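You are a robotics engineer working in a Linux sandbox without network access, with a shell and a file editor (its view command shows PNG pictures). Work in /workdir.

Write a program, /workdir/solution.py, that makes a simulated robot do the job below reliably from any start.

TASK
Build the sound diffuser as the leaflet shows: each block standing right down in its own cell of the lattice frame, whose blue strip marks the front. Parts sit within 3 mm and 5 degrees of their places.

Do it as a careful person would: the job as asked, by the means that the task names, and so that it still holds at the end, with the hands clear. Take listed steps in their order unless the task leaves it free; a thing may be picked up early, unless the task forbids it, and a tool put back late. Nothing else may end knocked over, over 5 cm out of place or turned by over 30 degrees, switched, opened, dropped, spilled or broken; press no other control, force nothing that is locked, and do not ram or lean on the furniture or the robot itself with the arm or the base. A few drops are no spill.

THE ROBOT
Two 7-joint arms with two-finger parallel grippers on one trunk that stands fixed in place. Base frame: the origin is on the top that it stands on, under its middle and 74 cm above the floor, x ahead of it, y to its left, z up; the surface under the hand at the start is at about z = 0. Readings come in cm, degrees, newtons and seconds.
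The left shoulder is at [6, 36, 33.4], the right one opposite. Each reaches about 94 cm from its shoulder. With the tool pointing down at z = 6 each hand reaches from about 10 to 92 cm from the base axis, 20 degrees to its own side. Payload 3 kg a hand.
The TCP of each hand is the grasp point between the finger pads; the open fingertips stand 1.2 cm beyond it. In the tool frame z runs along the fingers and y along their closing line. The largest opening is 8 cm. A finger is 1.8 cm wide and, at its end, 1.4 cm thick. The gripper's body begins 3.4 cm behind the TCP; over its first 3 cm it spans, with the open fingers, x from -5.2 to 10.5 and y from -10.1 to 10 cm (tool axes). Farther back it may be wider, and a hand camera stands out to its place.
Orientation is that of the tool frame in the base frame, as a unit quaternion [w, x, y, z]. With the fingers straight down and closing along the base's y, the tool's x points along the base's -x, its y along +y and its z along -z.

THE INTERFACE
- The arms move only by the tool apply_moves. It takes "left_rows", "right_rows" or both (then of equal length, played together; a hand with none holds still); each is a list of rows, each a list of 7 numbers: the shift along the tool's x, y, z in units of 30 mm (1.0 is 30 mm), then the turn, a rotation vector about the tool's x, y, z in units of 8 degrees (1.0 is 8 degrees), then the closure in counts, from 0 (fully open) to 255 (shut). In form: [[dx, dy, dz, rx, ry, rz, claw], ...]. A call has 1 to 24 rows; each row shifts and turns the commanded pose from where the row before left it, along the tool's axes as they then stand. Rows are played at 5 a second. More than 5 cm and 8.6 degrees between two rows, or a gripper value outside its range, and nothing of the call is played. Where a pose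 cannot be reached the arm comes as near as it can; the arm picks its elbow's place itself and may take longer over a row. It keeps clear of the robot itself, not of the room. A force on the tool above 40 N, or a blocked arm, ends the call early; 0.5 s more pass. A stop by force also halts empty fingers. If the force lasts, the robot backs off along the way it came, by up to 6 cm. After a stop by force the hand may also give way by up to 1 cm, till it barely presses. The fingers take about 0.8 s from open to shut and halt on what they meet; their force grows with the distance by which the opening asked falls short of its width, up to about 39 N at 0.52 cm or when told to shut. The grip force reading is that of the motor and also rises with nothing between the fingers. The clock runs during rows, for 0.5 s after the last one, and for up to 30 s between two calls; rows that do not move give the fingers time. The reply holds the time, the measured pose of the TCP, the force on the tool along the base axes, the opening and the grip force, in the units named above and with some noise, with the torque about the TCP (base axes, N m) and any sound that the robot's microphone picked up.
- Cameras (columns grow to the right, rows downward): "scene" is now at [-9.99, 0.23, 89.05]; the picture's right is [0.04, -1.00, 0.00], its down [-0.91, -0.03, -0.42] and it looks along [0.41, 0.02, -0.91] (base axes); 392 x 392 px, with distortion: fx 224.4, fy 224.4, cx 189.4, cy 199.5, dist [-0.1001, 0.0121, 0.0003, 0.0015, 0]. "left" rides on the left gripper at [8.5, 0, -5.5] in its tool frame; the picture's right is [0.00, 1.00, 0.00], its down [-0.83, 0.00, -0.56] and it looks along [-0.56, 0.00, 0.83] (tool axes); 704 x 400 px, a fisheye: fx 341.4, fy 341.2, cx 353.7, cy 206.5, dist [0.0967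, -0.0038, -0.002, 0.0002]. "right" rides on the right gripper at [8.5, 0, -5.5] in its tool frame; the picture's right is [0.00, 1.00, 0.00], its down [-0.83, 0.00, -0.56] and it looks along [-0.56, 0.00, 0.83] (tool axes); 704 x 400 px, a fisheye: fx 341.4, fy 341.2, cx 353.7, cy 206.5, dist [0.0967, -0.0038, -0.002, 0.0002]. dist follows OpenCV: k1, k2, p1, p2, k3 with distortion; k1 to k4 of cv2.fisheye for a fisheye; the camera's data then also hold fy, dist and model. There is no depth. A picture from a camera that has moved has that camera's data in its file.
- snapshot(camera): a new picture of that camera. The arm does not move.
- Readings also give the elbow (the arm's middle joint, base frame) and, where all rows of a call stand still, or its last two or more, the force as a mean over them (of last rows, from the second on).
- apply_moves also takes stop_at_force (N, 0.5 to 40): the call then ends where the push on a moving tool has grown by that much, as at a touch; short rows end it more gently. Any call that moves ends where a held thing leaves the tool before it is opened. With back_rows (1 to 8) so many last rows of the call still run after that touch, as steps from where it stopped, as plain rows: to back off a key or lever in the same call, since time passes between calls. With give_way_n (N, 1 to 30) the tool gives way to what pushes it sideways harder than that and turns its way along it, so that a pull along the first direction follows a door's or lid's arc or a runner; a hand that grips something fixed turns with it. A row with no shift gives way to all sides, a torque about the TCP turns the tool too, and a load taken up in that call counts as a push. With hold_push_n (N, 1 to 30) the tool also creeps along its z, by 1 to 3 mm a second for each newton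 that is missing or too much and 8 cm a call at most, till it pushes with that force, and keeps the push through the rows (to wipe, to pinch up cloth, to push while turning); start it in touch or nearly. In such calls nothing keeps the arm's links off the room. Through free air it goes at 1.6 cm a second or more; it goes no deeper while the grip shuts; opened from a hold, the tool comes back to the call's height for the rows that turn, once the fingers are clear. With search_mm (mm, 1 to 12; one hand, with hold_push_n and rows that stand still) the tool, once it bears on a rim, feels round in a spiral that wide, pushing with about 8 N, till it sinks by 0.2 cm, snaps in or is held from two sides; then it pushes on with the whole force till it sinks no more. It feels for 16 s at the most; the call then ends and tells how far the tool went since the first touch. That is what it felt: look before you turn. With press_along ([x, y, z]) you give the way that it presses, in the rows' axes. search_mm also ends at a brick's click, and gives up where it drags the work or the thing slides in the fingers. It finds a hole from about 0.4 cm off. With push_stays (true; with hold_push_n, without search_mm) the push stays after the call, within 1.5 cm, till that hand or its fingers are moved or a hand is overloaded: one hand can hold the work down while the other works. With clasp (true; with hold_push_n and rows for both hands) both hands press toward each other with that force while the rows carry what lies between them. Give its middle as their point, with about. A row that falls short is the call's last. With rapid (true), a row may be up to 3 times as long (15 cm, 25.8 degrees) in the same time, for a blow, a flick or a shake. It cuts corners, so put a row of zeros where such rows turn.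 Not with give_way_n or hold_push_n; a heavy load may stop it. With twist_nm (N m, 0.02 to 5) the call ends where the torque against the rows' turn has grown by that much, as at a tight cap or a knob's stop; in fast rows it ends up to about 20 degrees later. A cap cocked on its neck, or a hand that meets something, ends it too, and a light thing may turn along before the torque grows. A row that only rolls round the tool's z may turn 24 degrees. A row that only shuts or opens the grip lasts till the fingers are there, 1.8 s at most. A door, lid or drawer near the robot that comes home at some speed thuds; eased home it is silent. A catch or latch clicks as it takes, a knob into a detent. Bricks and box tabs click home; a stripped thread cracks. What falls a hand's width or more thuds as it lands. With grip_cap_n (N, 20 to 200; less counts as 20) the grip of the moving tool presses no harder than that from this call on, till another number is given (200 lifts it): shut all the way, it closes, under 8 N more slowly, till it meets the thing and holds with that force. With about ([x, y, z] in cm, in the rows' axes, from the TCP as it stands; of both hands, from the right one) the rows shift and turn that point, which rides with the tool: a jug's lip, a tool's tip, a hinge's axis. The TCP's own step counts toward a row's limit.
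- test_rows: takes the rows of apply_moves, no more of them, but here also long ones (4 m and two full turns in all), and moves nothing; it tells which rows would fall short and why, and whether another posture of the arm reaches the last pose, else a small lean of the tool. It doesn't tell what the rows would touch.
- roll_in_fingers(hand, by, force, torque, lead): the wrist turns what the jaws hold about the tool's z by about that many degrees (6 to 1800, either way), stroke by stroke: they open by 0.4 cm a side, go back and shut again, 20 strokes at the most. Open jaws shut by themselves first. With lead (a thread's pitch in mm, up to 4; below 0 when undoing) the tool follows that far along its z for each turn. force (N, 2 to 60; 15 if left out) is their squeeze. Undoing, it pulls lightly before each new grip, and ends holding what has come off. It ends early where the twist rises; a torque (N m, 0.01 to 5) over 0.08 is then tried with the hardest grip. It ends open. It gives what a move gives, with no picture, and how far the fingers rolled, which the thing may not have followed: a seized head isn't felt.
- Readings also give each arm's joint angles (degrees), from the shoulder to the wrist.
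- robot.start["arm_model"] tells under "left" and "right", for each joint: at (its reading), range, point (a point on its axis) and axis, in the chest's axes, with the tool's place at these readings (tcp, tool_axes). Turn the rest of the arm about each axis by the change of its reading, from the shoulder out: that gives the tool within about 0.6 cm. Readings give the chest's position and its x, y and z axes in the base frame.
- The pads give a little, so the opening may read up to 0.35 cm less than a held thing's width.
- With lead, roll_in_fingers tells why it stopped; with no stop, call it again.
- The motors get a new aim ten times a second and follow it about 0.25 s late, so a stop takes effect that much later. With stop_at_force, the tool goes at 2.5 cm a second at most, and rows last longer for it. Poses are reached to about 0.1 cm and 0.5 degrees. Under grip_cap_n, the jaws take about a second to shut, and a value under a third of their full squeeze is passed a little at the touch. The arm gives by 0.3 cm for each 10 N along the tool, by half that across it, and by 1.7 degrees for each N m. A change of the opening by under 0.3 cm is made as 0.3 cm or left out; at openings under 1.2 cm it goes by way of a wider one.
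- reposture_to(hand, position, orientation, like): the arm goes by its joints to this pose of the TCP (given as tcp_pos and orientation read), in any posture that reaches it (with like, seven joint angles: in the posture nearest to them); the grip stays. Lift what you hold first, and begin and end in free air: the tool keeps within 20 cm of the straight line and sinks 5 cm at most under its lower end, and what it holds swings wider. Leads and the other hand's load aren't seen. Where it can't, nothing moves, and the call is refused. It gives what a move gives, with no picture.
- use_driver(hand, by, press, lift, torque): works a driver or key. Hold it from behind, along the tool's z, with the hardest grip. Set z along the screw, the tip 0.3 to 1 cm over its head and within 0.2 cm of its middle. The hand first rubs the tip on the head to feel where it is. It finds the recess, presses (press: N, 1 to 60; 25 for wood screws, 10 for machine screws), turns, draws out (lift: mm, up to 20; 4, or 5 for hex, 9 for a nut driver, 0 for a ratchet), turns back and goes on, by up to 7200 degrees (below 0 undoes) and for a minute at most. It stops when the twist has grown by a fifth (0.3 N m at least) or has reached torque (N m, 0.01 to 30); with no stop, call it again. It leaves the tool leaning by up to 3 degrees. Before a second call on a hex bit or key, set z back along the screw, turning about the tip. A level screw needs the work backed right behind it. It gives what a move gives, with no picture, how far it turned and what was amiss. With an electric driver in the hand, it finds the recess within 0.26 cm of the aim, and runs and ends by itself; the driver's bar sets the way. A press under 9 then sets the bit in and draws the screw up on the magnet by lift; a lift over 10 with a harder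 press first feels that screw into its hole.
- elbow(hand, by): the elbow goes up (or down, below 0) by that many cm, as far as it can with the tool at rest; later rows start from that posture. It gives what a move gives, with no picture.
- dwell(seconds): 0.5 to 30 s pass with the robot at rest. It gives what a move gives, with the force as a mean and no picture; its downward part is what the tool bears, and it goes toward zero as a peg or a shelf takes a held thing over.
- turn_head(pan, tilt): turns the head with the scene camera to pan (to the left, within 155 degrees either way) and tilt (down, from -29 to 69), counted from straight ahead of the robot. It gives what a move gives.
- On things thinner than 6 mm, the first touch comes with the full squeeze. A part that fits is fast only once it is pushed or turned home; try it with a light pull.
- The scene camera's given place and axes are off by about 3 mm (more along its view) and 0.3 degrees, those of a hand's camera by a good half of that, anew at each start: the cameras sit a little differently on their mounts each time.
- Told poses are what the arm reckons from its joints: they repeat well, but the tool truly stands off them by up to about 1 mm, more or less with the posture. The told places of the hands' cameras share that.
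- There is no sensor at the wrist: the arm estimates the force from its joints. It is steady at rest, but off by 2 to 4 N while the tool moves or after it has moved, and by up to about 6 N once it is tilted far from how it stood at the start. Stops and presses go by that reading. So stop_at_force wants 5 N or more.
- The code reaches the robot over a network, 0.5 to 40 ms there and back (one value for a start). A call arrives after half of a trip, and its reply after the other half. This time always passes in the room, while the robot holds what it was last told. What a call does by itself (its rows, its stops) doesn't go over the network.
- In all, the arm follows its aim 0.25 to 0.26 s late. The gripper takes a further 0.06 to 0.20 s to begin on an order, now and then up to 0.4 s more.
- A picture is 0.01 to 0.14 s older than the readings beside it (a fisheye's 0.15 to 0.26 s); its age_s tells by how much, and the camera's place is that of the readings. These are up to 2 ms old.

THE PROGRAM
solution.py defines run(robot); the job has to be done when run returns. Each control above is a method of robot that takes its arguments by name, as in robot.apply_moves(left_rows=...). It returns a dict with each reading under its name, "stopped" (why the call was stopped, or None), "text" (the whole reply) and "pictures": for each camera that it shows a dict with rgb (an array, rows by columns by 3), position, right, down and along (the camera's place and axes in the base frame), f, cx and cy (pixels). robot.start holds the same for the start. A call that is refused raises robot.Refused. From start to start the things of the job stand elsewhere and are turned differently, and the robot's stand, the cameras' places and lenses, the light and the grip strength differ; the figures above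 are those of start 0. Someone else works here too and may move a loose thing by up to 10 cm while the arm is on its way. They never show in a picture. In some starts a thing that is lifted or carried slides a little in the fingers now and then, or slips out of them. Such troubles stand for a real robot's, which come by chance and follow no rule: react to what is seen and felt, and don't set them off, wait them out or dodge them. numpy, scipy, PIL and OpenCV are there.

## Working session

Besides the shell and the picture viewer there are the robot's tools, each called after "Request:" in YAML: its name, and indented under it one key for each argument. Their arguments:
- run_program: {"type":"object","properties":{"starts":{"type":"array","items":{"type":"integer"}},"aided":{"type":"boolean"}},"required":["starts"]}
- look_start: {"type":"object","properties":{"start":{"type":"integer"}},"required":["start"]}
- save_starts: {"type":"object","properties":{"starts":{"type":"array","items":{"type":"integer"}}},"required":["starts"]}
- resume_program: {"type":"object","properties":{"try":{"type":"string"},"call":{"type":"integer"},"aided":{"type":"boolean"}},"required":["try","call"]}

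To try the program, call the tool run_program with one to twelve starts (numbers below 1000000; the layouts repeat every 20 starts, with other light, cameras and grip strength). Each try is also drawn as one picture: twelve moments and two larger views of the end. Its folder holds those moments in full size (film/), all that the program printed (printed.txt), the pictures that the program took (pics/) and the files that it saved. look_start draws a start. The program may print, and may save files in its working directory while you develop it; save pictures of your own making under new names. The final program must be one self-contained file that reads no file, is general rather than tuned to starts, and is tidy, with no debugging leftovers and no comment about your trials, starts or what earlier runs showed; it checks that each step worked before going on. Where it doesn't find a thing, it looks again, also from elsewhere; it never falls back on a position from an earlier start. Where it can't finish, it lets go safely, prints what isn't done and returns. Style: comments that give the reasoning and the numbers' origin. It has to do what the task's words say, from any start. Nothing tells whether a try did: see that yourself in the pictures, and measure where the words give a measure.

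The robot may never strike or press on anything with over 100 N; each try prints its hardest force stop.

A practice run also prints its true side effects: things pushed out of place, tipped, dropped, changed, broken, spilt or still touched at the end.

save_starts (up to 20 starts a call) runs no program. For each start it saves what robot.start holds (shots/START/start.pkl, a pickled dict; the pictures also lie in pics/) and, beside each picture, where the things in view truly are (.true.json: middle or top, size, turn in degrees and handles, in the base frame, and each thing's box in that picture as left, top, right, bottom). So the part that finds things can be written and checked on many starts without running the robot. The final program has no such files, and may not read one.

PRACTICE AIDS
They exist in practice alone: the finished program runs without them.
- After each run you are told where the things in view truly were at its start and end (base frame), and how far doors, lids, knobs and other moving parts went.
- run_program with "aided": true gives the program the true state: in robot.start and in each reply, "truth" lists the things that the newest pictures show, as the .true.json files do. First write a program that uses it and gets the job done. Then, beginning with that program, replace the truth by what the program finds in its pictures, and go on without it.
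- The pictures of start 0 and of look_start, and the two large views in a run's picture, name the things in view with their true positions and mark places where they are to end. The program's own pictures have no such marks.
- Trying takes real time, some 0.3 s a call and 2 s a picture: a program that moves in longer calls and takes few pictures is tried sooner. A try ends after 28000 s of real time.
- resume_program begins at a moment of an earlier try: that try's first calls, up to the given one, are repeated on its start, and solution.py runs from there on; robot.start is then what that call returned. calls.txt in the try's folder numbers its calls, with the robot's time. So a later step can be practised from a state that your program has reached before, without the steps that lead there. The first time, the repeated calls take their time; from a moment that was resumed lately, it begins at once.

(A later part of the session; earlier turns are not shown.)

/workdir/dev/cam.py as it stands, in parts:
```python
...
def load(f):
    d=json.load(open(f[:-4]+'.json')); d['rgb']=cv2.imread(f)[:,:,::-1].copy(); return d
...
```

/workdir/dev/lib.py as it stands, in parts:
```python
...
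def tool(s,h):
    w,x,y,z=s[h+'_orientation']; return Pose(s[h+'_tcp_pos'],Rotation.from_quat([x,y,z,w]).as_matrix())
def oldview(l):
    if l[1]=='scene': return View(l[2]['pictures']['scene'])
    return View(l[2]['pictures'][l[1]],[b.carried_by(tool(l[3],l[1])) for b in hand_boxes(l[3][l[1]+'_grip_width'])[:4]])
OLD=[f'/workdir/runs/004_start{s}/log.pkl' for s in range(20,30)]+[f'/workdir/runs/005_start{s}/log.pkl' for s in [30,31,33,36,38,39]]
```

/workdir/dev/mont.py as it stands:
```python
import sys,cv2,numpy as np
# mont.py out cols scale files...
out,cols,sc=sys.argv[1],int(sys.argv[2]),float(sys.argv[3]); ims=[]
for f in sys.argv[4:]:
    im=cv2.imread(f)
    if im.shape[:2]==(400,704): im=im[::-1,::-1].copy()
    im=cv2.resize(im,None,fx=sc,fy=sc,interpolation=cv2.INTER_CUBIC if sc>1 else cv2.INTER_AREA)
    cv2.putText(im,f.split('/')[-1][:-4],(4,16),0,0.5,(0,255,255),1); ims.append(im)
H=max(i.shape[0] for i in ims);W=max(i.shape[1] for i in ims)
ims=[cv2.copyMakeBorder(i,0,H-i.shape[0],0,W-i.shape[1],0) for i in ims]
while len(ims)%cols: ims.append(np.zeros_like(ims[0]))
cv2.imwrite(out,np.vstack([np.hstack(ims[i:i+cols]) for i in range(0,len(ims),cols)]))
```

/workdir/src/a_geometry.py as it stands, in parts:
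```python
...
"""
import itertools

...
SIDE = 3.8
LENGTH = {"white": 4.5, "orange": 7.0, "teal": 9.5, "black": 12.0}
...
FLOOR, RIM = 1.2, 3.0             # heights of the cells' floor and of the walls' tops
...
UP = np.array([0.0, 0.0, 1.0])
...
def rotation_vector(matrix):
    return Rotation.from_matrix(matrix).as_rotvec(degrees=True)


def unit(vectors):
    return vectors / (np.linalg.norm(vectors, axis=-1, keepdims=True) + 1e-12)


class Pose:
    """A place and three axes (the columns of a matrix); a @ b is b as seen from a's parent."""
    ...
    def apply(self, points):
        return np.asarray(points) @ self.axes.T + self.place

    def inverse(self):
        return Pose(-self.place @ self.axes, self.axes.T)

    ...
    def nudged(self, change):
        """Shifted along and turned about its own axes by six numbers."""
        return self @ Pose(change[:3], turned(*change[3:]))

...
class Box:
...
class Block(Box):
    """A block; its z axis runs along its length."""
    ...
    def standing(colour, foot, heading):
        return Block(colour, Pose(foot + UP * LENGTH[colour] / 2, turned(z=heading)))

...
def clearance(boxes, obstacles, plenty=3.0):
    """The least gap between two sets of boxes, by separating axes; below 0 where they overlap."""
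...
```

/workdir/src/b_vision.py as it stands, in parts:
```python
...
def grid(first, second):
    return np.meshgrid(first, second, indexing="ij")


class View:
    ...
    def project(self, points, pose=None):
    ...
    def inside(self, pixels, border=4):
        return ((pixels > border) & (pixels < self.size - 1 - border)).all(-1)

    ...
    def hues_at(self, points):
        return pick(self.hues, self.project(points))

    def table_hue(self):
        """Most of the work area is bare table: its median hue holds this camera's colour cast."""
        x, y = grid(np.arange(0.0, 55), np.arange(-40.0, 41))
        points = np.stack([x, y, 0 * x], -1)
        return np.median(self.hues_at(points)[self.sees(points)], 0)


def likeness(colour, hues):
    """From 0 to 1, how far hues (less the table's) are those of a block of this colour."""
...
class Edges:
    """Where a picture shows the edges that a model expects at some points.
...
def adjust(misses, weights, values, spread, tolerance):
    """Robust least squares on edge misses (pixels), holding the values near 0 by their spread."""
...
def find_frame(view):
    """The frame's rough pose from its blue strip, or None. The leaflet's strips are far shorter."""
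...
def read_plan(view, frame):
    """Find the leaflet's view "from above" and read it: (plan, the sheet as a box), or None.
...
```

```bash
cd /workdir && cat src/b_vision.py && cat dev/lib.py && cat dev/u1.py && cat dev/base.py && cat solution.py | tail -70
```

```text
# ---------------------------------------------------------------- pictures

def soft(value, threshold, width):
    """A smooth step from 0 to 1 round the threshold."""
    return 0.5 + 0.5 * np.tanh((value - threshold) / width)


def pick(image, pixels):
    """The image's values at pixel places of any shape, interpolated."""
    flat = np.asarray(pixels, np.float32).reshape(-1, 2)
    padded = np.pad(flat, ((0, -len(flat) % 1024 + 1024), (0, 0))).reshape(-1, 1024, 2)
    values = cv2.remap(image, padded, None, cv2.INTER_LINEAR, borderMode=cv2.BORDER_REPLICATE)
    return values.reshape(-1, *image.shape[2:])[:len(flat)].reshape(pixels.shape[:-1] + image.shape[2:])


def grid(first, second):
    return np.meshgrid(first, second, indexing="ij")


class View:
    """One picture, with the camera's pose and the fingers that stand in it."""

    def __init__(self, shot, fingers=()):
        self.told = Pose(shot["position"], Rotation.from_matrix(
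            np.array([shot["right"], shot["down"], shot["along"]]).T).as_matrix())
        self.pose, self.fingers = self.told, list(fingers)
        self.focal, self.middle = np.array([shot["f"], shot["fy"]]), np.array([shot["cx"], shot["cy"]])
        self.lens, self.fisheye = np.array(shot["dist"], float), shot["model"] == "fisheye"
        rgb = np.asarray(shot["rgb"], np.float32)
        self.size = np.array(rgb.shape[1::-1])
        # Blur spreads light, not grey values: only in linear light does an edge lie unbiased.
        self.light = (rgb / 255) ** 2.2
        # Hues are log(red/green) and log(blue/green), which shade hardly alters, and log(green).
        logs = np.log(cv2.GaussianBlur(rgb, (0, 0), 1.0 if self.fisheye else 0.6) + 4)
        self.hues = np.dstack([logs[..., 0] - logs[..., 1], logs[..., 2] - logs[..., 1], logs[..., 1]])

    def project(self, points, pose=None):
        pose = pose or self.pose
        x, y, z = np.moveaxis((points - pose.place) @ pose.axes, -1, 0)
        if self.fisheye:
            radius = np.hypot(x, y) + 1e-9
            angle = np.minimum(np.arctan2(radius, z), 1.5)
            scale = angle * np.polyval([*self.lens[::-1], 1], angle * angle) / radius
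            x, y = x * scale, y * scale
        else:
            k1, k2, p1, p2, k3 = self.lens
            x, y = x / np.maximum(z, 0.1), y / np.maximum(z, 0.1)
            r2 = x * x + y * y
            scale = np.polyval([k3, k2, k1, 1], r2)
            x, y = (x * scale + 2 * p1 * x * y + p2 * (r2 + 2 * x * x),
                    y * scale + 2 * p2 * x * y + p1 * (r2 + 2 * y * y))
        return np.stack([x, y], -1) * self.focal + self.middle

    def inside(self, pixels, border=4):
        return ((pixels > border) & (pixels < self.size - 1 - border)).all(-1)

    def sees(self, points, boxes=(), margin=0.15):
        """Which points lie in the picture with no finger and none of the boxes before them."""
        seen = self.inside(self.project(points))
        for box in [*self.fingers, *boxes]:
            origin = (self.pose.place - box.pose.place) @ box.pose.axes
            rays = (points - self.pose.place) @ box.pose.axes + 1e-9
            near, far = (-box.half - margin - origin) / rays, (box.half + margin - origin) / rays
            enter, leave = np.minimum(near, far).max(-1), np.maximum(near, far).min(-1)
            seen &= ~((enter < leave) & (enter < 1) & (leave > 0))
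        return seen

    def hues_at(self, points):
        return pick(self.hues, self.project(points))

    def table_hue(self):
        """Most of the work area is bare table: its median hue holds this camera's colour cast."""
        x, y = grid(np.arange(0.0, 55), np.arange(-40.0, 41))
        points = np.stack([x, y, 0 * x], -1)
        return np.median(self.hues_at(points)[self.sees(points)], 0)


def likeness(colour, hues):
    """From 0 to 1, how far hues (less the table's) are those of a block of this colour."""
    red, blue, level = np.moveaxis(hues, -1, 0)
    if colour == "teal":          # red -0.4 to -0.9
        return soft(-red, 0.27, 0.08)
    if colour == "orange":        # red 0.26 to 0.65; the guitar's lacquer lies beyond
        return soft(red, 0.2, 0.05) * soft(-red, -0.85, 0.08) * soft(-blue, -0.05, 0.05)
    if colour == "black":         # level -0.5 to -1.8, without hue
        return soft(-level, 0.42, 0.1) * soft(-np.abs(red + 0.04), -0.24, 0.05)
    # White is bluer (blue less red 0.25 to 0.37) and brighter than the table, on its upper faces.
    return soft(blue - red, 0.17, 0.05) * soft(level, -0.05, 0.15) * soft(red, -0.3, 0.05)


class Edges:
    """Where a picture shows the edges that a model expects at some points.

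    With walls set, only a fall of brightness along `outward` counts, else any change of colour.
    """

    def __init__(self, view, points, along, outward, reach, walls=False):
        pixels = view.project(points)
        tangent = view.project(points + along) - pixels
        self.normal = unit(tangent)[:, ::-1] * [1, -1]
        self.normal *= np.sign(((view.project(points + 0.1 * outward) - pixels) * self.normal).sum(1)
                               + 1e-9)[:, None]
        steps = np.arange(-reach - 2.5, reach + 2.6, 0.5)
        patch = (pixels[:, None, None] + self.normal[:, None, None] * steps[:, None, None]
                 + tangent[:, None, None] * np.linspace(-1, 1, 9)[:, None])
        profile = pick(view.light, patch).mean(2)
        slope = 2 * gaussian_filter1d(profile, 1.4, axis=1, order=1) / (profile.mean(1, keepdims=True) + 0.001)
        if walls:
            strength = -slope.mean(2)
        else:                     # hue counts more than brightness, which shadows change too
            strength = np.sqrt(slope.mean(2) ** 2 + 5 * slope.var(2))
        best = 5 + (strength * np.exp(-0.35 * (steps / reach) ** 2))[:, 5:-5].argmax(1)
        before, peak, after = (strength[np.arange(len(best)), best + k] for k in (-1, 0, 1))
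        bend = before - 2 * peak + after - 1e-9
        between = 0.5 * (before - after) / bend
        self.offset = steps[best] + 0.5 * np.clip(between, -1, 1)
        self.found = pixels + self.normal * self.offset[:, None]
        # A slope of 0.04 per pixel is about what grain and wood figure reach.
        self.weight = np.clip((peak - 0.03) / 0.07, 0, 1) * (bend < 0) * (np.abs(between) < 1.2)

    def misses(self, pixels):
        return ((pixels - self.found) * self.normal).sum(1)


def adjust(misses, weights, values, spread, tolerance):
    """Robust least squares on edge misses (pixels), holding the values near 0 by their spread."""
    base = misses(values)
    slopes = np.array([(misses(values + 0.01 * step) - base) / 0.01 for step in np.eye(len(values))]).T
    prior, change = np.diag(np.asarray(spread, float) ** -2), np.zeros(len(values))
    for _ in range(6):
        # Neighbouring points share their errors, so each counts as good to one pixel only.
        weight = weights / (1 + ((base + slopes @ change) / tolerance) ** 2) ** 2
        change = -np.linalg.solve(slopes.T * weight @ slopes + prior, slopes.T * weight @ base + prior @ values)
    return values + change


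# ---------------------------------------------------------------- the frame
# The frame's pose lies on the table under its middle, with x away from the blue strip.

def wall_edges():
    """Points on both edges of every wall's top, between the crossings: place, along, outward."""
    places, alongs, outwards = [], [], []
    for across, along in (np.eye(3)[[0, 1]], np.eye(3)[[1, 0]]):
        for wall, cell, part, side in itertools.product(range(-2, 3), range(4), (-0.2, 0.2), (-1, 1)):
            places.append(across * (wall * PITCH + side * WALL / 2)
                          + along * (cell - 1.5 + part) * PITCH + UP * RIM)
            alongs.append(along * 0.8)
            outwards.append(across * side)
    return np.array(places), np.array(alongs), np.array(outwards)


def wall_contrast(view, frame):
    """How much brighter the walls' tops are than what lies beside them, were the frame there."""
    places, _, outwards = wall_edges()
    on, off = frame.apply(places - outwards * WALL / 2), frame.apply(places + outwards * 0.3)
    contrast = np.clip(view.hues_at(on)[:, 2] - view.hues_at(off)[:, 2], -0.3, 0.3)
    return (contrast * view.sees(on)).mean()


def find_frame(view):
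    """The frame's rough pose from its blue strip, or None. The leaflet's strips are far shorter."""
    xs, ys = np.arange(0, 65, 0.2), np.arange(-40, 40, 0.2)
    x, y = grid(xs, ys)
    points = np.stack([x, y, FLOOR + 0 * x], -1)
    hues = view.hues_at(points) - view.table_hue()
    blue = (hues[..., 1] > 0.6) & (hues[..., 1] - hues[..., 0] > 0.8) & view.sees(points)
    count, labels = cv2.connectedComponents(blue.astype(np.uint8))
    frames = []
    for label in range(1, count):
        spots = points[labels == label][:, :2]
        if len(spots) < 100:
            continue
        across, along = np.linalg.eigh(np.cov(spots.T))[1].T
        if abs(np.ptp(spots @ along) - STRIP_LENGTH) > 2.0 or (spots @ across).std() > 0.7:
            continue
        for back in (across, -across):
            frames.append(Pose([*(spots.mean(0) + back * STRIP_AHEAD), 0],
                               turned(z=np.degrees(np.arctan2(back[1], back[0])))))
    shifts = [[a, b, 0, 0, 0, c] for a in np.arange(-0.8, 0.9, 0.2) for b in np.arange(-0.8, 0.9, 0.2)
              for c in (-2, -1, 0, 1, 2)]
    best = max((frame.nudged(shift) for frame in frames for shift in shifts),
               key=lambda frame: wall_contrast(view, frame), default=None)
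    return best if best and wall_contrast(view, best) > 0.06 else None


def calibrate(views, frame, boxes):
    """Fit an arm's pictures of the lattice to the frame's pose.

    Two small errors explain them all: the camera's on its mount, and the arm's own, which near
    the frame is one rigid shift. Returns both, and the share of edges within a pixel.
    """
    places, alongs, outwards = wall_edges()
    points, alongs, outwards = frame.apply(places), alongs @ frame.axes.T, outwards @ frame.axes.T
    spread = [0.15] * 3 + [0.15] * 3 + [0.4, 0.4, 0.1, 0.08, 0.08, 0.8]

    def errors(values):
        return Pose().nudged(values[:6]), frame.nudged(values[6:]) @ frame.inverse()

    def misses(values):
        mount, offset = errors(values)
        return np.concatenate([edge.misses(view.project(points[seen], offset @ view.told @ mount))
                               for view, seen, edge in measured])

    values = np.zeros(12)
    for reach in (7, 6, 4, 3, 2, 2):
        mount, offset = errors(values)
        measured = []
        for view in views:
            view.pose = offset @ view.told @ mount
            seen = view.sees(points, boxes, 0.5)
            measured.append((view, seen, Edges(view, points[seen], alongs[seen], outwards[seen], reach, True)))
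        weights = np.concatenate([edge.weight for _, _, edge in measured])
        values = adjust(misses, weights, values, spread, reach / 2)
    return (*errors(values), (weights * (np.abs(misses(values)) < 1)).sum() / max(weights.sum(), 200))


# ---------------------------------------------------------------- the leaflet

def read_plan(view, frame):
    """Find the leaflet's view "from above" and read it: (plan, the sheet as a box), or None.

    The picture is laid flat on planes behind the frame. The plan is a grid of sixteen plain
    squares over a blue bar, four of each colour; its printed size tells the right plane.
    plan[row, column] counts from the back and from the left, as the leaflet is read.
    """
    step = PLAN_PITCH / 12
    rise, across = grid(np.arange(20, -3, -step), np.arange(35, -35, -step))
    cells = list(itertools.product(range(4), repeat=2))
    best_score, best = 0.1, None
    for distance, heading in itertools.product(np.arange(13.0, 27), (-10, -5, 0, 5, 10)):
        sheet = frame @ Pose([distance, 0, 0], turned(z=heading) @ turned(y=SHEET_LEAN))
        points = sheet.apply(np.stack([0 * rise, across, rise], -1))
        hues = view.hues_at(points)
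        mean = cv2.blur(hues, (9, 9))
        mottle = np.sqrt(np.maximum(cv2.blur(hues ** 2, (9, 9)) - mean ** 2, 0).sum(2))
        bar = cv2.blur(hues[..., 1] - hues[..., 0], (41, 1))

        def part(image, row, column):
            return image[row:len(image) - 50 + row, column:image.shape[1] - 40 + column]

        squares = np.array([part(mean, 12 * row, 12 * column) for row, column in cells])
        by_red = np.argsort(squares[..., 0], 0)
        red = np.take_along_axis(squares[..., 0], by_red, 0)
        level = np.sort(np.take_along_axis(squares[..., 2], by_red[4:12], 0), 0)
        margin = np.minimum.reduce([red[4] - red[3], red[12] - red[11], level[4] - level[3],
                                    part(bar, 45, 18) - (squares[..., 1] - squares[..., 0]).mean(0)])
        mottled = np.mean([part(mottle, 12 * row, 12 * column) for row, column in cells], 0)
        score = np.minimum(margin, 0.3) - mottled
        at = np.unravel_index(score.argmax(), score.shape)
        if score[at] > best_score:
            best_score, order = score[at], by_red[:, at[0], at[1]]
            greys = sorted(order[4:12], key=lambda index: squares[index][at][2])
            colours = ["teal"] * 4 + ["black"] * 4 + ["white"] * 4 + ["orange"] * 4
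            plan = {cells[index]: colour for index, colour in zip([*order[:4], *greys, *order[12:]], colours)}
            middle = across[at] - 1.5 * PLAN_PITCH + PLAN_OFF_MIDDLE
            # The box is made thick, to take in the stand behind the sheet.
            best = plan, Box(sheet @ Pose([8, middle, SHEET[1] / 2]), [8.5, SHEET[0] / 2 + 1, SHEET[1] / 2 + 0.5])
    return best

import pickle,json,time,glob
import numpy as np
for f in sorted(glob.glob('/workdir/src/*.py')): exec(compile(open(f).read(),f,'exec'))
np.set_printoptions(linewidth=200,suppress=True,precision=2)
def tool(s,h):
    w,x,y,z=s[h+'_orientation']; return Pose(s[h+'_tcp_pos'],Rotation.from_quat([x,y,z,w]).as_matrix())
def oldview(l):
    if l[1]=='scene': return View(l[2]['pictures']['scene'])
    return View(l[2]['pictures'][l[1]],[b.carried_by(tool(l[3],l[1])) for b in hand_boxes(l[3][l[1]+'_grip_width'])[:4]])
OLD=[f'/workdir/runs/004_start{s}/log.pkl' for s in range(20,30)]+[f'/workdir/runs/005_start{s}/log.pkl' for s in [30,31,33,36,38,39]]
exec(open('/workdir/dev/lib.py').read())
for i in range(20):
    s=pickle.load(open(f'shots/{i}/start.pkl','rb')); v=View(s['pictures']['scene']); t=time.time(); f=find_frame(v)
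    print(i,f and (f.place[:2],round(f.heading,1),round(wall_contrast(v,f),2)),round(time.time()-t,1),end=' | ')
print()
for fn in OLD:
    L=pickle.load(open(fn,'rb')); out=[]
    for l in L:
        if l[0]=='mid':
            v=oldview(l); f=find_frame(v); out.append(f and (f.place[:2],round(f.heading,1),round(wall_contrast(v,f),2)))
    t=time.time();r=read_plan(oldview([l for l in L if l[0]=='leaf'][0]),f)
    print(fn[-10:-8],*out,r and (''.join(r[0][k][0] for k in sorted(r[0])),(f.inverse()@r[1].pose).apply([-8,0,-SHEET[1]/2]),round(r[1].pose.heading)),round(time.time()-t,1))
    if '005' in fn:
        for h in ('left','right'):
            m,o,q=calibrate([oldview(l) for l in L if l[1]==h and l[0] in('mid','lat')],f,[]); print('   ',m.place,rotation_vector(m.axes),(o.inverse()@f).place,rotation_vector(o.axes),round(q,2))
import numpy as np, cv2, pickle, time
from scipy.spatial.transform import Rotation as Rot
def q2R(q): return Rot.from_quat([q[1],q[2],q[3],q[0]]).as_matrix()
def R2q(R):
    x,y,z,w=Rot.from_matrix(R).as_quat(); return [float(w),float(x),float(y),float(z)]
def Rz(d): return Rot.from_euler('z',d,degrees=True).as_matrix()
def Ry(d): return Rot.from_euler('y',d,degrees=True).as_matrix()
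def Rx(d): return Rot.from_euler('x',d,degrees=True).as_matrix()
DOWN=np.diag([-1.,1,-1])
def down(yaw,pitch=0): return Rz(yaw)@DOWN@Ry(pitch)
class B:
    def __init__(s,robot):
        s.r=robot; s.s=robot.start; s.claw={'left':0,'right':0}; s.log=[]
    def pose(s,h): return np.array(s.s[h+'_tcp_pos']),q2R(s.s[h+'_orientation'])
    def rows(s,h,p,R,step=4.,ang=8.,frm=None):
        p0,R0=frm or s.pose(h); p=np.array(p,float)
        rv=Rot.from_matrix(R0.T@R).as_rotvec()
        n=int(max(1,np.ceil(np.linalg.norm(p-p0)/step),np.ceil(np.degrees(np.linalg.norm(rv))/ang)))
        out=[]
        for i in range(n):
            Ri=R0@Rot.from_rotvec(rv*i/n).as_matrix()
            out.append([*map(float,Ri.T@(p-p0)/n/3),*map(float,np.degrees(rv)/n/8),s.claw[h]])
        return out
    def go(s,h,p,R,step=4.,**k):
        rows=s.rows(h,p,R,step)
        for i in range(0,len(rows),24):
            t=time.time()
            s.s=s.r.apply_moves(**{h+'_rows':rows[i:i+24]},**k)
        pp,RR=s.pose(h)
        if 0: print('go',h,np.round(p,2),'err',np.round(pp-p,2),np.round(np.degrees(Rot.from_matrix(RR@R.T).as_rotvec()),2),'stop',s.s['stopped'],'F',s.s[h+'_ft_force'],'q',s.s[h+'_joint angles'],'t',s.s['time_s'],list(s.s.get('pictures',{})))
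        return s.s
    def grip(s,h,c,**k):
        s.claw[h]=c
        s.s=s.r.apply_moves(**{h+'_rows':[[0,0,0,0,0,0,c]]},**k)
        print('grip',c,s.s[h+'_grip_width'],s.s[h+'_gripper_force'],s.s['time_s'])
    def snap(s,cam,tag=''):
        s.s=s.r.dwell(seconds=0.8); r=s.r.snapshot(camera=cam)
        s.log.append((tag,cam,r,{k:v for k,v in s.s.items() if k!='pictures'}))
        return r
    def save(s): pickle.dump(s.log,open('log.pkl','wb'))
import numpy as np, cv2, pickle, time
from scipy.spatial.transform import Rotation as Rot
def q2R(q): return Rot.from_quat([q[1],q[2],q[3],q[0]]).as_matrix()
def R2q(R):
    x,y,z,w=Rot.from_matrix(R).as_quat(); return [float(w),float(x),float(y),float(z)]
def Rz(d): return Rot.from_euler('z',d,degrees=True).as_matrix()
def Ry(d): return Rot.from_euler('y',d,degrees=True).as_matrix()
def Rx(d): return Rot.from_euler('x',d,degrees=True).as_matrix()
DOWN=np.diag([-1.,1,-1])
def down(yaw,pitch=0): return Rz(yaw)@DOWN@Ry(pitch)
class B:
    def __init__(s,robot):
        s.r=robot; s.s=robot.start; s.claw={'left':0,'right':0}; s.log=[]
    def pose(s,h): return np.array(s.s[h+'_tcp_pos']),q2R(s.s[h+'_orientation'])
    def rows(s,h,p,R,step=4.,ang=8.,frm=None):
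        p0,R0=frm or s.pose(h); p=np.array(p,float)
        rv=Rot.from_matrix(R0.T@R).as_rotvec()
        n=int(max(1,np.ceil(np.linalg.norm(p-p0)/step),np.ceil(np.degrees(np.linalg.norm(rv))/ang)))
        out=[]
        for i in range(n):
            Ri=R0@Rot.from_rotvec(rv*i/n).as_matrix()
            out.append([*map(float,Ri.T@(p-p0)/n/3),*map(float,np.degrees(rv)/n/8),s.claw[h]])
        return out
    def go(s,h,p,R,step=4.,**k):
        rows=s.rows(h,p,R,step)
        for i in range(0,len(rows),24):
            t=time.time()
            s.s=s.r.apply_moves(**{h+'_rows':rows[i:i+24]},**k)
        pp,RR=s.pose(h)
        if 0: print('go',h,np.round(p,2),'err',np.round(pp-p,2),np.round(np.degrees(Rot.from_matrix(RR@R.T).as_rotvec()),2),'stop',s.s['stopped'],'F',s.s[h+'_ft_force'],'q',s.s[h+'_joint angles'],'t',s.s['time_s'],list(s.s.get('pictures',{})))
        return s.s
    def grip(s,h,c,**k):
        s.claw[h]=c
        s.s=s.r.apply_moves(**{h+'_rows':[[0,0,0,0,0,0,c]]},**k)
        print('grip',c,s.s[h+'_grip_width'],s.s[h+'_gripper_force'],s.s['time_s'])
    def snap(s,cam,tag=''):
        s.s=s.r.dwell(seconds=0.8); r=s.r.snapshot(camera=cam)
        s.log.append((tag,cam,r,{k:v for k,v in s.s.items() if k!='pictures'}))
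        return r
    def save(s): pickle.dump(s.log,open('log.pkl','wb'))
CAM=np.array([8.5,0,-5.5])
def look(b,h,c,yaw,pitch,tag):
    R=down(yaw,pitch); b.go(h,np.array(c)-R@CAM,R); b.snap(h,tag)
def run(robot):
    b=B(robot)
    t=robot.start['truth']; t=t['things'] if isinstance(t,dict) else t
    o=np.array([a['centre'] for a in t if a['name'][0] in 'ot'])
    fx=np.median(o[:4,0])+2.5; fy=(o[o[:,1]>0,1].min()+o[o[:,1]<0,1].max())/2
    for h,s in (('left',1),('right',-1)):
        p,R=b.pose(h); b.go(h,[p[0]-3,p[1],38],R); b.go(h,[38,40*s,38],down(0))
    for h,s in (('left',1),('right',-1)):
        look(b,h,[30,26*s,43],-90*s,25,'side')
        look(b,h,[30,8*s,43],-90*s,25,'mid')
        look(b,h,[fx,fy+12*s,22],-90*s,0,'lat')
        look(b,h,[fx-11,fy,22],0,0,'lat')
        look(b,h,[fx,fy-12*s,22],90*s,0,'lat')
        b.go(h,[fx,fy,22],down(0))
        if h=='right': look(b,h,[fx+6,fy-12,30],0,0,'leaf')
        b.go(h,[38,40*s,38],down(0))
    b.snap('scene','scene')
    b.save()
```

```bash
cd /workdir && ls runs/005_start30/pics && python3 dev/mont.py /tmp/m.png 3 0.75 runs/005_start30/pics/*left*.png runs/005_start30/pics/*right*.png && python3 -c "
import pickle
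L=pickle.load(open('runs/005_start30/log.pkl','rb'))
for t in L[1][2]['truth'][:3]: print(t)
print(L[1][2]['pictures']['left'].keys())
"
```

```text
000_left.json
000_left.png
000_right.json
000_right.png
000_scene.json
000_scene.png
008_left.json
008_left.png
012_left.json
012_left.png
016_left.json
016_left.png
019_left.json
019_left.png
023_left.json
023_left.png
029_right.json
029_right.png
033_right.json
033_right.png
036_right.json
036_right.png
040_right.json
040_right.png
044_right.json
044_right.png
049_right.json
049_right.png
052_scene.json
052_scene.png
{'name': 'white block', 'centre': [22.2, 28.6, 2.3], 'size': [3.8, 3.8, 4.5], 'yaw': -106.0, 'tilt': 0, 'foot_top_z': [0.0, 4.5]}
{'name': 'white block', 'centre': [14.9, 16.6, 2.3], 'size': [3.8, 3.8, 4.5], 'yaw': -73.0, 'tilt': 0, 'foot_top_z': [0.0, 4.5]}
{'name': 'white block', 'centre': [21.0, -13.9, 2.3], 'size': [3.8, 3.8, 4.5], 'yaw': -89.0, 'tilt': 0, 'foot_top_z': [0.0, 4.5]}
dict_keys(['position', 'right', 'down', 'along', 'f', 'cx', 'cy', 'fy', 'dist', 'model', 'age_s', 'rgb'])
```

View /tmp/m.png

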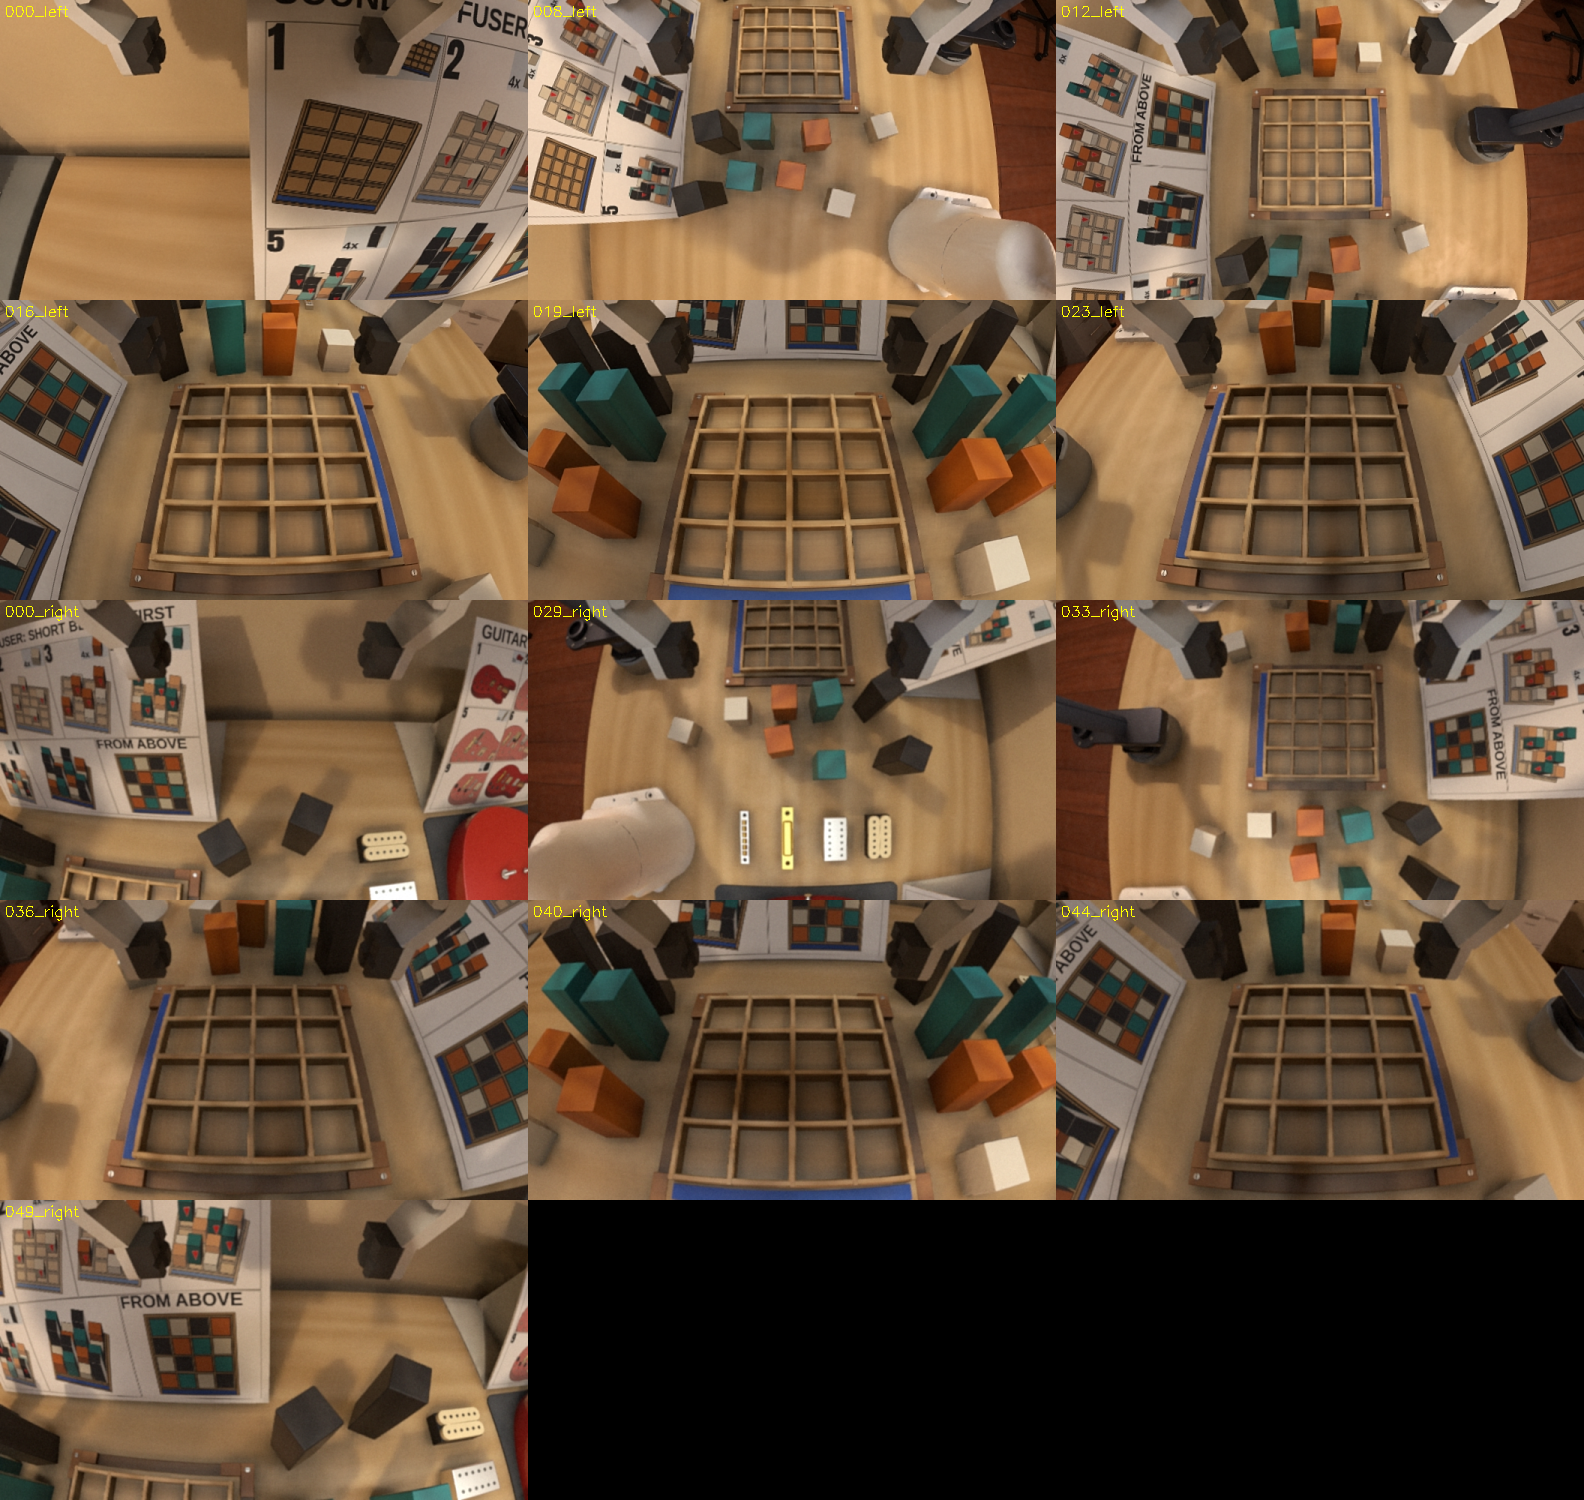

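View /workdir/start0/pics/000_scene.png

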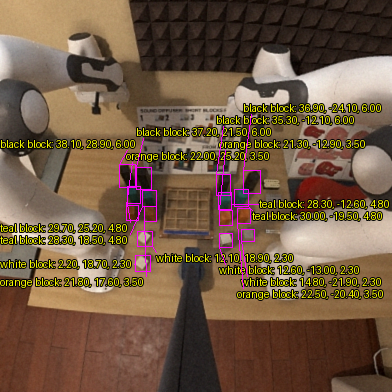

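```bash
cd /workdir && df -h . | tail -1 && du -sh runs && cat runs/005_start30/calls.txt | head -12 && cat runs/005_start30/pics/012_left.json | head -c 700; python3 - <<'E'
exec(open('/workdir/dev/lib.py').read())
L=pickle.load(open('runs/005_start30/log.pkl','rb'))
for l in L[:-1]:
    h=l[1]; s=l[3]; P=tool(s,h); sd=1 if h=='left' else -1
    b=np.degrees(np.arctan2(P.place[1]-36*sd,P.place[0]-6))
    print(l[0],h,s[h+'_tcp_pos'],s[h+'_orientation'],round(P.heading-b),s[h+'_joint angles'],s[h+'_elbow'])
p=L[1][2]['pictures']['left']; print(p['position'],p['right'])
im=cv2.imread('runs/005_start30/pics/012_left.png')[...,::-1]; print(np.abs(im.astype(int)-p['rgb']).max())
s=pickle.load(open('shots/0/start.pkl','rb')); print([j['range'] for j in s['arm_model']['left']['joints']] if 'joints' in s['arm_model']['left'] else s['arm_model']['left'])
for l in L[:-1]:
    v=oldview(l); T=tool(l[3],l[1]).inverse()@v.told; print(T.place,rotation_vector(T.axes))
E
```

```text
/dev/vda        252G  1.8G   80G   3% /
291M	runs
1 1.4 s apply_moves
2 3.0 s apply_moves
3 4.0 s apply_moves
4 5.7 s apply_moves
5 8.7 s apply_moves
6 10.0 s dwell
7 10.1 s snapshot
8 12.4 s apply_moves
9 13.7 s dwell
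10 13.8 s snapshot
11 16.1 s apply_moves
12 17.4 s dwell
{"position": [29.9, 8.04, 43.17], "right": [1.0, -0.0035, 0.0008], "down": [-0.0035, -0.9872, 0.1599], "along": [0.0002, -0.1599, -0.9872], "f": 341.4, "cx": 353.7, "cy": 206.5, "fy": 341.2, "dist": [0.0967, -0.0038, -0.002, 0.0002], "model": "fisheye", "age_s": 0.186}side left [29.99, 20.61, 34.46] [-0.154, 0.688, 0.692, 0.153] -57 [30.6, -38.8, 12.3, 151.2, -11.4, 83.5, -47.6] [-6.61, 41.39, 63.12]
mid left [29.89, 2.73, 34.5] [-0.153, 0.691, 0.689, 0.153] -36 [33.3, -12.4, 25.3, 127.2, -8.1, 85.2, -30.9] [4.53, 32.79, 65.9]
lat left [30.82, 5.94, 16.47] [0.002, 0.709, 0.705, -0.002] -40 [33.6, -9.1, 17.9, 157.9, 5.8, 30.8, -44.0] [6.89, 32.41, 65.9]
lat left [28.24, 2.53, 16.46] [0.0, -0.001, 1.0, 0.001] 57 [26.2, -7.8, 31.5, 155.4, 7.6, 31.6, 51.1] [6.5, 31.01, 65.7]
lat left [30.89, -0.95, 16.44] [0.001, -0.707, 0.707, 0.002] 146 [-32.7, -23.8, 92.2, 145.2, 38.1, 40.7, 118.9] [-0.5, 22.0, 62.21]
side right [29.99, -20.62, 34.45] [-0.157, -0.689, 0.691, -0.151] 57 [80.6, -43.5, -29.9, 148.8, -31.1, 95.1, -23.8] [7.31, -52.99, 61.2]
mid right [29.88, -2.61, 34.43] [0.152, 0.693, -0.688, 0.153] 36 [90.6, -12.5, -28.4, 126.7, -16.7, 87.3, -22.2] [9.89, -35.71, 65.79]
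lat right [30.93, -0.99, 16.56] [0.002, -0.705, 0.709, -0.002] 35 [90.6, -3.5, -36.6, 150.7, -4.4, 32.0, -31.8] [10.91, -31.3, 65.29]
lat right [28.23, 2.54, 16.49] [-0.001, -0.003, 1.0, 0.001] -60 [87.1, -0.5, -27.1, 147.7, -0.1, 32.7, 59.8] [10.09, -29.09, 65.11]
lat right [30.81, 6.07, 16.47] [-0.001, 0.707, 0.708, -0.002] -149 [138.8, 30.7, -78.0, 136.5, 44.1, 46.0, 118.5] [-1.9, -18.29, 59.7]
leaf right [45.3, -9.51, 24.63] [-0.001, 0.002, 1.0, -0.003] -34 [139.5, 19.9, -106.5, 138.0, 24.6, 50.8, 16.1] [4.61, -24.39, 63.89]
[29.9   8.04 43.17] [ 1. -0.  0.]
0
{'at': [-0.26, 2.63, 0.31, 127.61, 0.0, 49.79, 0.12], 'range': [[-164.0, 164.0], [-99.0, 99.0], [-164.0, 164.0], [6.0, 174.0], [-164.0, 164.0], [-33.0, 179.0], [-209.0, 119.0]], 'point': [[6.0, 36.0, 0.0], [6.0, 36.0, 0.0], [7.45, 36.01, 31.57], [15.69, 36.0, 31.19], [50.34, 35.96, 12.68], [50.34, 35.96, 12.68], [59.13, 35.95, 1.98]], 'axis': [[0.0, 0.0, -1.0], [-0.0045, 1.0, 0.0], [-0.046, -0.0002, -0.9989], [0.001, 1.0, -0.0003], [-0.7633, 0.0009, 0.646], [0.001, 1.0, -0.0002], [0.0005, 0.0002, 1.0]], 'slides': [False, False, False, False, False, False, False], 'tcp': [59.13, 35.95, -8.02], 'tool_axes': [[-1.0, -0.0011, 0.0005], [-0.0011, 1.0, -0.0002], [-0.0005, -0.0002, -1.0]]}
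[ 8.49 -0.   -5.61] [-26.82 -26.78  87.12]
[ 8.48 -0.01 -5.61] [-26.86 -26.73  87.1 ]
[ 8.42  0.02 -5.61] [-26.8  -26.65  87.07]
[ 8.49 -0.06 -5.57] [-26.94 -26.86  87.12]
[ 8.59 -0.   -5.59] [-26.78 -26.83  87.03]
[ 8.46 -0.07 -5.5 ] [-26.78 -26.82  87.11]
[ 8.45 -0.08 -5.51] [-26.75 -26.87  87.07]
[ 8.45 -0.07 -5.48] [-26.78 -26.94  87.04]
[ 8.43  0.07 -5.48] [-26.79 -26.86  87.09]
[ 8.55  0.07 -5.46] [-26.93 -26.67  87.11]
[ 8.43  0.06 -5.48] [-26.94 -26.8   87.04]
```

```bash
cd /workdir && python3 - <<'E'
s=open('src/b_vision.py').read()
old=s[s.index("    def sees(self, points"):s.index("    def hues_at")]
new='''    def sees(self, points, boxes=(), margin=0.15):
        """Which points lie in the picture with no finger and none of the boxes before them."""
        seen = self.inside(self.project(points))
        middle = points.reshape(-1, 3).mean(0)
        extent, sight = np.linalg.norm(points - middle, axis=-1).max(), middle - self.pose.place
        for box in [*self.fingers, *boxes]:
            to_box = box.pose.place - self.pose.place
            beside = to_box - sight * np.clip(to_box @ sight / (sight @ sight), 0, 1)
            if np.linalg.norm(beside) > extent + np.linalg.norm(box.half + margin):
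                continue
            origin, rays = -to_box @ box.pose.axes, (points - self.pose.place) @ box.pose.axes + 1e-9
            near, far = (-box.half - margin - origin) / rays, (box.half + margin - origin) / rays
            enter, leave = np.minimum(near, far).max(-1), np.maximum(near, far).min(-1)
            seen &= ~((enter < leave) & (enter < 1) & (leave > 0))
        return seen

'''
s=s.replace(old,new)
old=s[s.index("    def table_hue"):s.index("def likeness")]
new='''    def balance(self):
        """Most of the work area is bare table. Hues count from its own, which takes out the cast."""
        x, y = grid(np.arange(0.0, 55), np.arange(-40.0, 41))
        points = np.stack([x, y, 0 * x], -1)
        return np.median(self.hues_at(points)[self.sees(points)], 0)


'''
open('src/b_vision.py','w').write(s)
E
cat > src/c_blocks.py <<'E'

# ---------------------------------------------------------------- the blocks

@functools.lru_cache
def border_samples(colour):
    """Points along the border of a block's faces: place, face normal, outward, along."""
    half, axis, samples = np.array([SIDE, SIDE, LENGTH[colour]]) / 2, np.eye(3), []
    for normal, outward, along in itertools.permutations(range(3)):
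        for a, b in itertools.product((-1, 1), repeat=2):
            for at in np.linspace(0.7 - half[along], half[along] - 0.7, 4 if along < 2 else 6):
                place = half * (a * axis[normal] + b * axis[outward]) + at * axis[along]
                samples.append((place, a * axis[normal], b * axis[outward], axis[along]))
    return np.array(samples).transpose(1, 0, 2)


def block_scores(colour, places, axes, views, others, inset=0.3):
    """From 0 to 1 for each of many poses, how well the pictures show such a block there.

    Just inside the border of every face the colour has to be right, and across it must change.
    """
    border, normals, outwards = (np.einsum("nij,mj->nmi", axes, part) for part in border_samples(colour)[:3])
    border = border + places[:, None]
    total, weights = 0, 4.0               # what is hardly seen cannot score high
    for view in views:
        inner = border - inset * outwards
        weight = np.maximum((normals * unit(view.pose.place - border)).sum(2), 0)
        if colour == "white":             # its shaded faces look like the table
            weight = weight * (normals[..., 2] > 0.6)
        used = weight > 0.1
        if not used.any():
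            continue
        weight[used] *= view.sees(inner[used], others)
        hues = view.hues_at(inner[used])
        change = np.abs(hues - view.hues_at((border + inset * outwards)[used])) @ [1, 0.7, 0.7]
        score = np.zeros(weight.shape)
        score[used] = likeness(colour, hues - view.table) * (0.3 + 0.7 * np.minimum(change / 0.3, 1))
        total, weights = total + (score * weight).sum(1), weights + (weight * used).sum(1)
    return total / weights + np.zeros(len(places))


def block_score(block, views, others):
    return block_scores(block.colour, block.pose.place[None], block.pose.axes[None], views, others, 0.2)[0]


def fit_block(block, views, others, spread, reaches=(0.5, 0.3, 0.15, 0.1)):
    """Fit a block to the edges in the pictures. Returns it, and the share of edges borne out.

    spread says how far it may shift along and turn about its own axes; reaches are in cm.
    """
    border, normals, outwards, alongs = border_samples(block.colour)

    def misses(values):
        points = block.pose.nudged(values).apply(border)
        return np.concatenate([edges.misses(view.project(points[used])) for view, used, edges in measured])

    values = np.zeros(6)
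    for reach in reaches:
        pose, measured, pixels = block.pose.nudged(values), [], 0
        points = pose.apply(border)
        for view in views:
            to_eye = unit(view.pose.place - points) @ pose.axes
            facing, next_facing = (normals * to_eye).sum(1), (outwards * to_eye).sum(1)
            # An edge between two faces counts once, and only if both look wide enough to part it
            # from the outline.
            used = (facing > 0) & ((next_facing < 0) | ((next_facing > 0.15) & (facing > next_facing)))
            used &= view.sees(points, others)
            if used.any():
                pixels = max(2, round(reach * view.focal[0] / np.linalg.norm(view.pose.place - pose.place)))
                measured.append((view, used, Edges(view, points[used], 0.3 * alongs[used] @ pose.axes.T,
                                                   outwards[used] @ pose.axes.T, pixels)))
        if not measured:
            return block, 0.0
        weights = np.concatenate([edges.weight for _, _, edges in measured])
        values = adjust(misses, weights, values, spread, pixels / 2)
    share = (weights * (np.abs(misses(values)) < 1.2)).sum() / max(len(weights), 16)
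    return Block(block.colour, block.pose.nudged(values)), share


STANDS = (1.0, 1.0, 0.1, 0.3, 0.3, 15.0)     # the spread of a block that stands on something level


def best_standing(colour, foot, views, others, reach):
    """The best upright pose within reach of a foot point."""
    steps = np.linspace(-reach, reach, 5)
    poses = [Block.standing(colour, foot + [x, y, 0], heading).pose
             for x, y, heading in itertools.product(steps, steps, range(0, 90, 15))]
    places, axes = np.array([pose.place for pose in poses]), np.array([pose.axes for pose in poses])
    return Block(colour, poses[block_scores(colour, places, axes, views, others).argmax()])


def find_standing(colour, views, others, count):
    """Up to count blocks of a colour that stand on the table, besides the things already known."""
    x, y = grid(np.arange(-8, 62, 0.4), np.arange(-48, 48, 0.4))
    tops = np.stack([x, y, LENGTH[colour] + 0 * x], -1)
    total, seen = 0, 0.3
    for view in views:
        sees = view.sees(tops)
        total, seen = total + sees * likeness(colour, view.hues_at(tops) - view.table), seen + sees
    promise = cv2.GaussianBlur(cv2.blur(total / seen, (7, 7)), (0, 0), 1.5)
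    guesses = []
    while promise.max() > 0.35 and len(guesses) < 30:
        foot = tops.reshape(-1, 3)[promise.argmax()] * [1, 1, 0]
        promise[np.hypot(x - foot[0], y - foot[1]) < 2.2] = 0
        if clearance([Box(Pose(foot + 2 * UP), [1.0, 1.0, 1.9])], others) > 0:
            guess = best_standing(colour, foot, views, others, 1.0)
            guesses.append((block_score(guess, views, others), guess))
    found = []
    for _, guess in sorted(guesses, key=lambda pair: -pair[0]):
        if len(found) < count and clearance([guess], others + found) > -0.8:
            block, share = fit_block(guess, views, others + found, STANDS)
            block.q = share, block_score(block, views, others + found)
            if share > 0.3 and block.q[1] > 0.4:
                found.append(block)
    return found
E
sed -i 's/^import itertools/import functools\nimport itertools/' src/a_geometry.py
cat > dev/u2.py <<'E'
exec(open('/workdir/dev/lib.py').read())
for fn in OLD:
    L=pickle.load(open(fn,'rb'))
    V=[oldview(l) for l in L if l[0] in('side','mid')]
    for v in V: v.table=v.table_hue()
    f=find_frame(V[1]); plan,sheet=read_plan(oldview([l for l in L if l[0]=='leaf'][0]),f)
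    T={}
    for l in L:
        for t in l[2]['truth']: T[tuple(t['centre'])]=t
    others=[sheet,Box(f@Pose([0,0,RIM/2]),[9,9,RIM/2])]
    t0=time.time(); out=[]
    for c in ('teal','orange','black','white'):
        B=find_standing(c,V,others,6); others+=B
        for b in B:
            tt=min((t for t in T.values() if t['name'].startswith(c)),key=lambda t:np.linalg.norm(b.pose.place-t['centre']))
            e=np.linalg.norm((b.pose.place-tt['centre'])[:2]); ey=(b.pose.heading-tt['yaw']+45)%90-45
            out.append((c,e,ey,*b.q,b.pose.place))
    good=[o for o in out if o[1]<1]
    print(fn[-10:-8],len(T),len(good),'maxerr %.2f %.1f'%(max(o[1] for o in good),max(abs(o[2]) for o in good)),
      ' '.join('%s %.2f/%.2f'%(c[0],min(o[3] for o in good if o[0]==c),min(o[4] for o in good if o[0]==c)) for c in LENGTH),'t %.1f'%(time.time()-t0),[(o[0],round(o[3],2),round(o[4],2),o[5]) for o in out if o[1]>=1])
E
python3 dev/u2.py
```

```text
20 16 16 maxerr 0.51 4.5 w 0.60/0.56 o 0.46/0.62 t 0.47/0.70 b 0.50/0.76 t 13.4 [('black', np.float32(0.39), np.float64(0.52), array([-7.65,  0.2 ,  6.04])), ('black', np.float32(0.41), np.float64(0.51), array([-0.53, -0.49,  6.01])), ('white', np.float32(0.49), np.float64(0.47), array([ 31.77, -32.27,   2.25])), ('white', np.float32(0.35), np.float64(0.41), array([ 2.6 , 29.48,  2.25]))]Traceback (most recent call last):
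  File "/workdir/dev/u2.py", line 20, in <module>
    ' '.join('%s %.2f/%.2f'%(c[0],min(o[3] for o in good if o[0]==c),min(o[4] for o in good if o[0]==c)) for c in LENGTH),'t %.1f'%(time.time()-t0),[(o[0],round(o[3],2),round(o[4],2),o[5]) for o in out if o[1]>=1])
    ~~~~~~~~^^^^^^^^^^^^^^^^^^^^^^^^^^^^^^^^^^^^^^^^^^^^^^^^^^^^^^^^^^^^^^^^^^^^^^^^^^^^^^^^^^^^^^^^^^^^^^^^^^^^^^^^^^^^^
  File "/workdir/dev/u2.py", line 20, in <genexpr>
    ' '.join('%s %.2f/%.2f'%(c[0],min(o[3] for o in good if o[0]==c),min(o[4] for o in good if o[0]==c)) for c in LENGTH),'t %.1f'%(time.time()-t0),[(o[0],round(o[3],2),round(o[4],2),o[5]) for o in out if o[1]>=1])
                                  ~~~^^^^^^^^^^^^^^^^^^^^^^^^^^^^^^^
ValueError: min() iterable argument is empty
```

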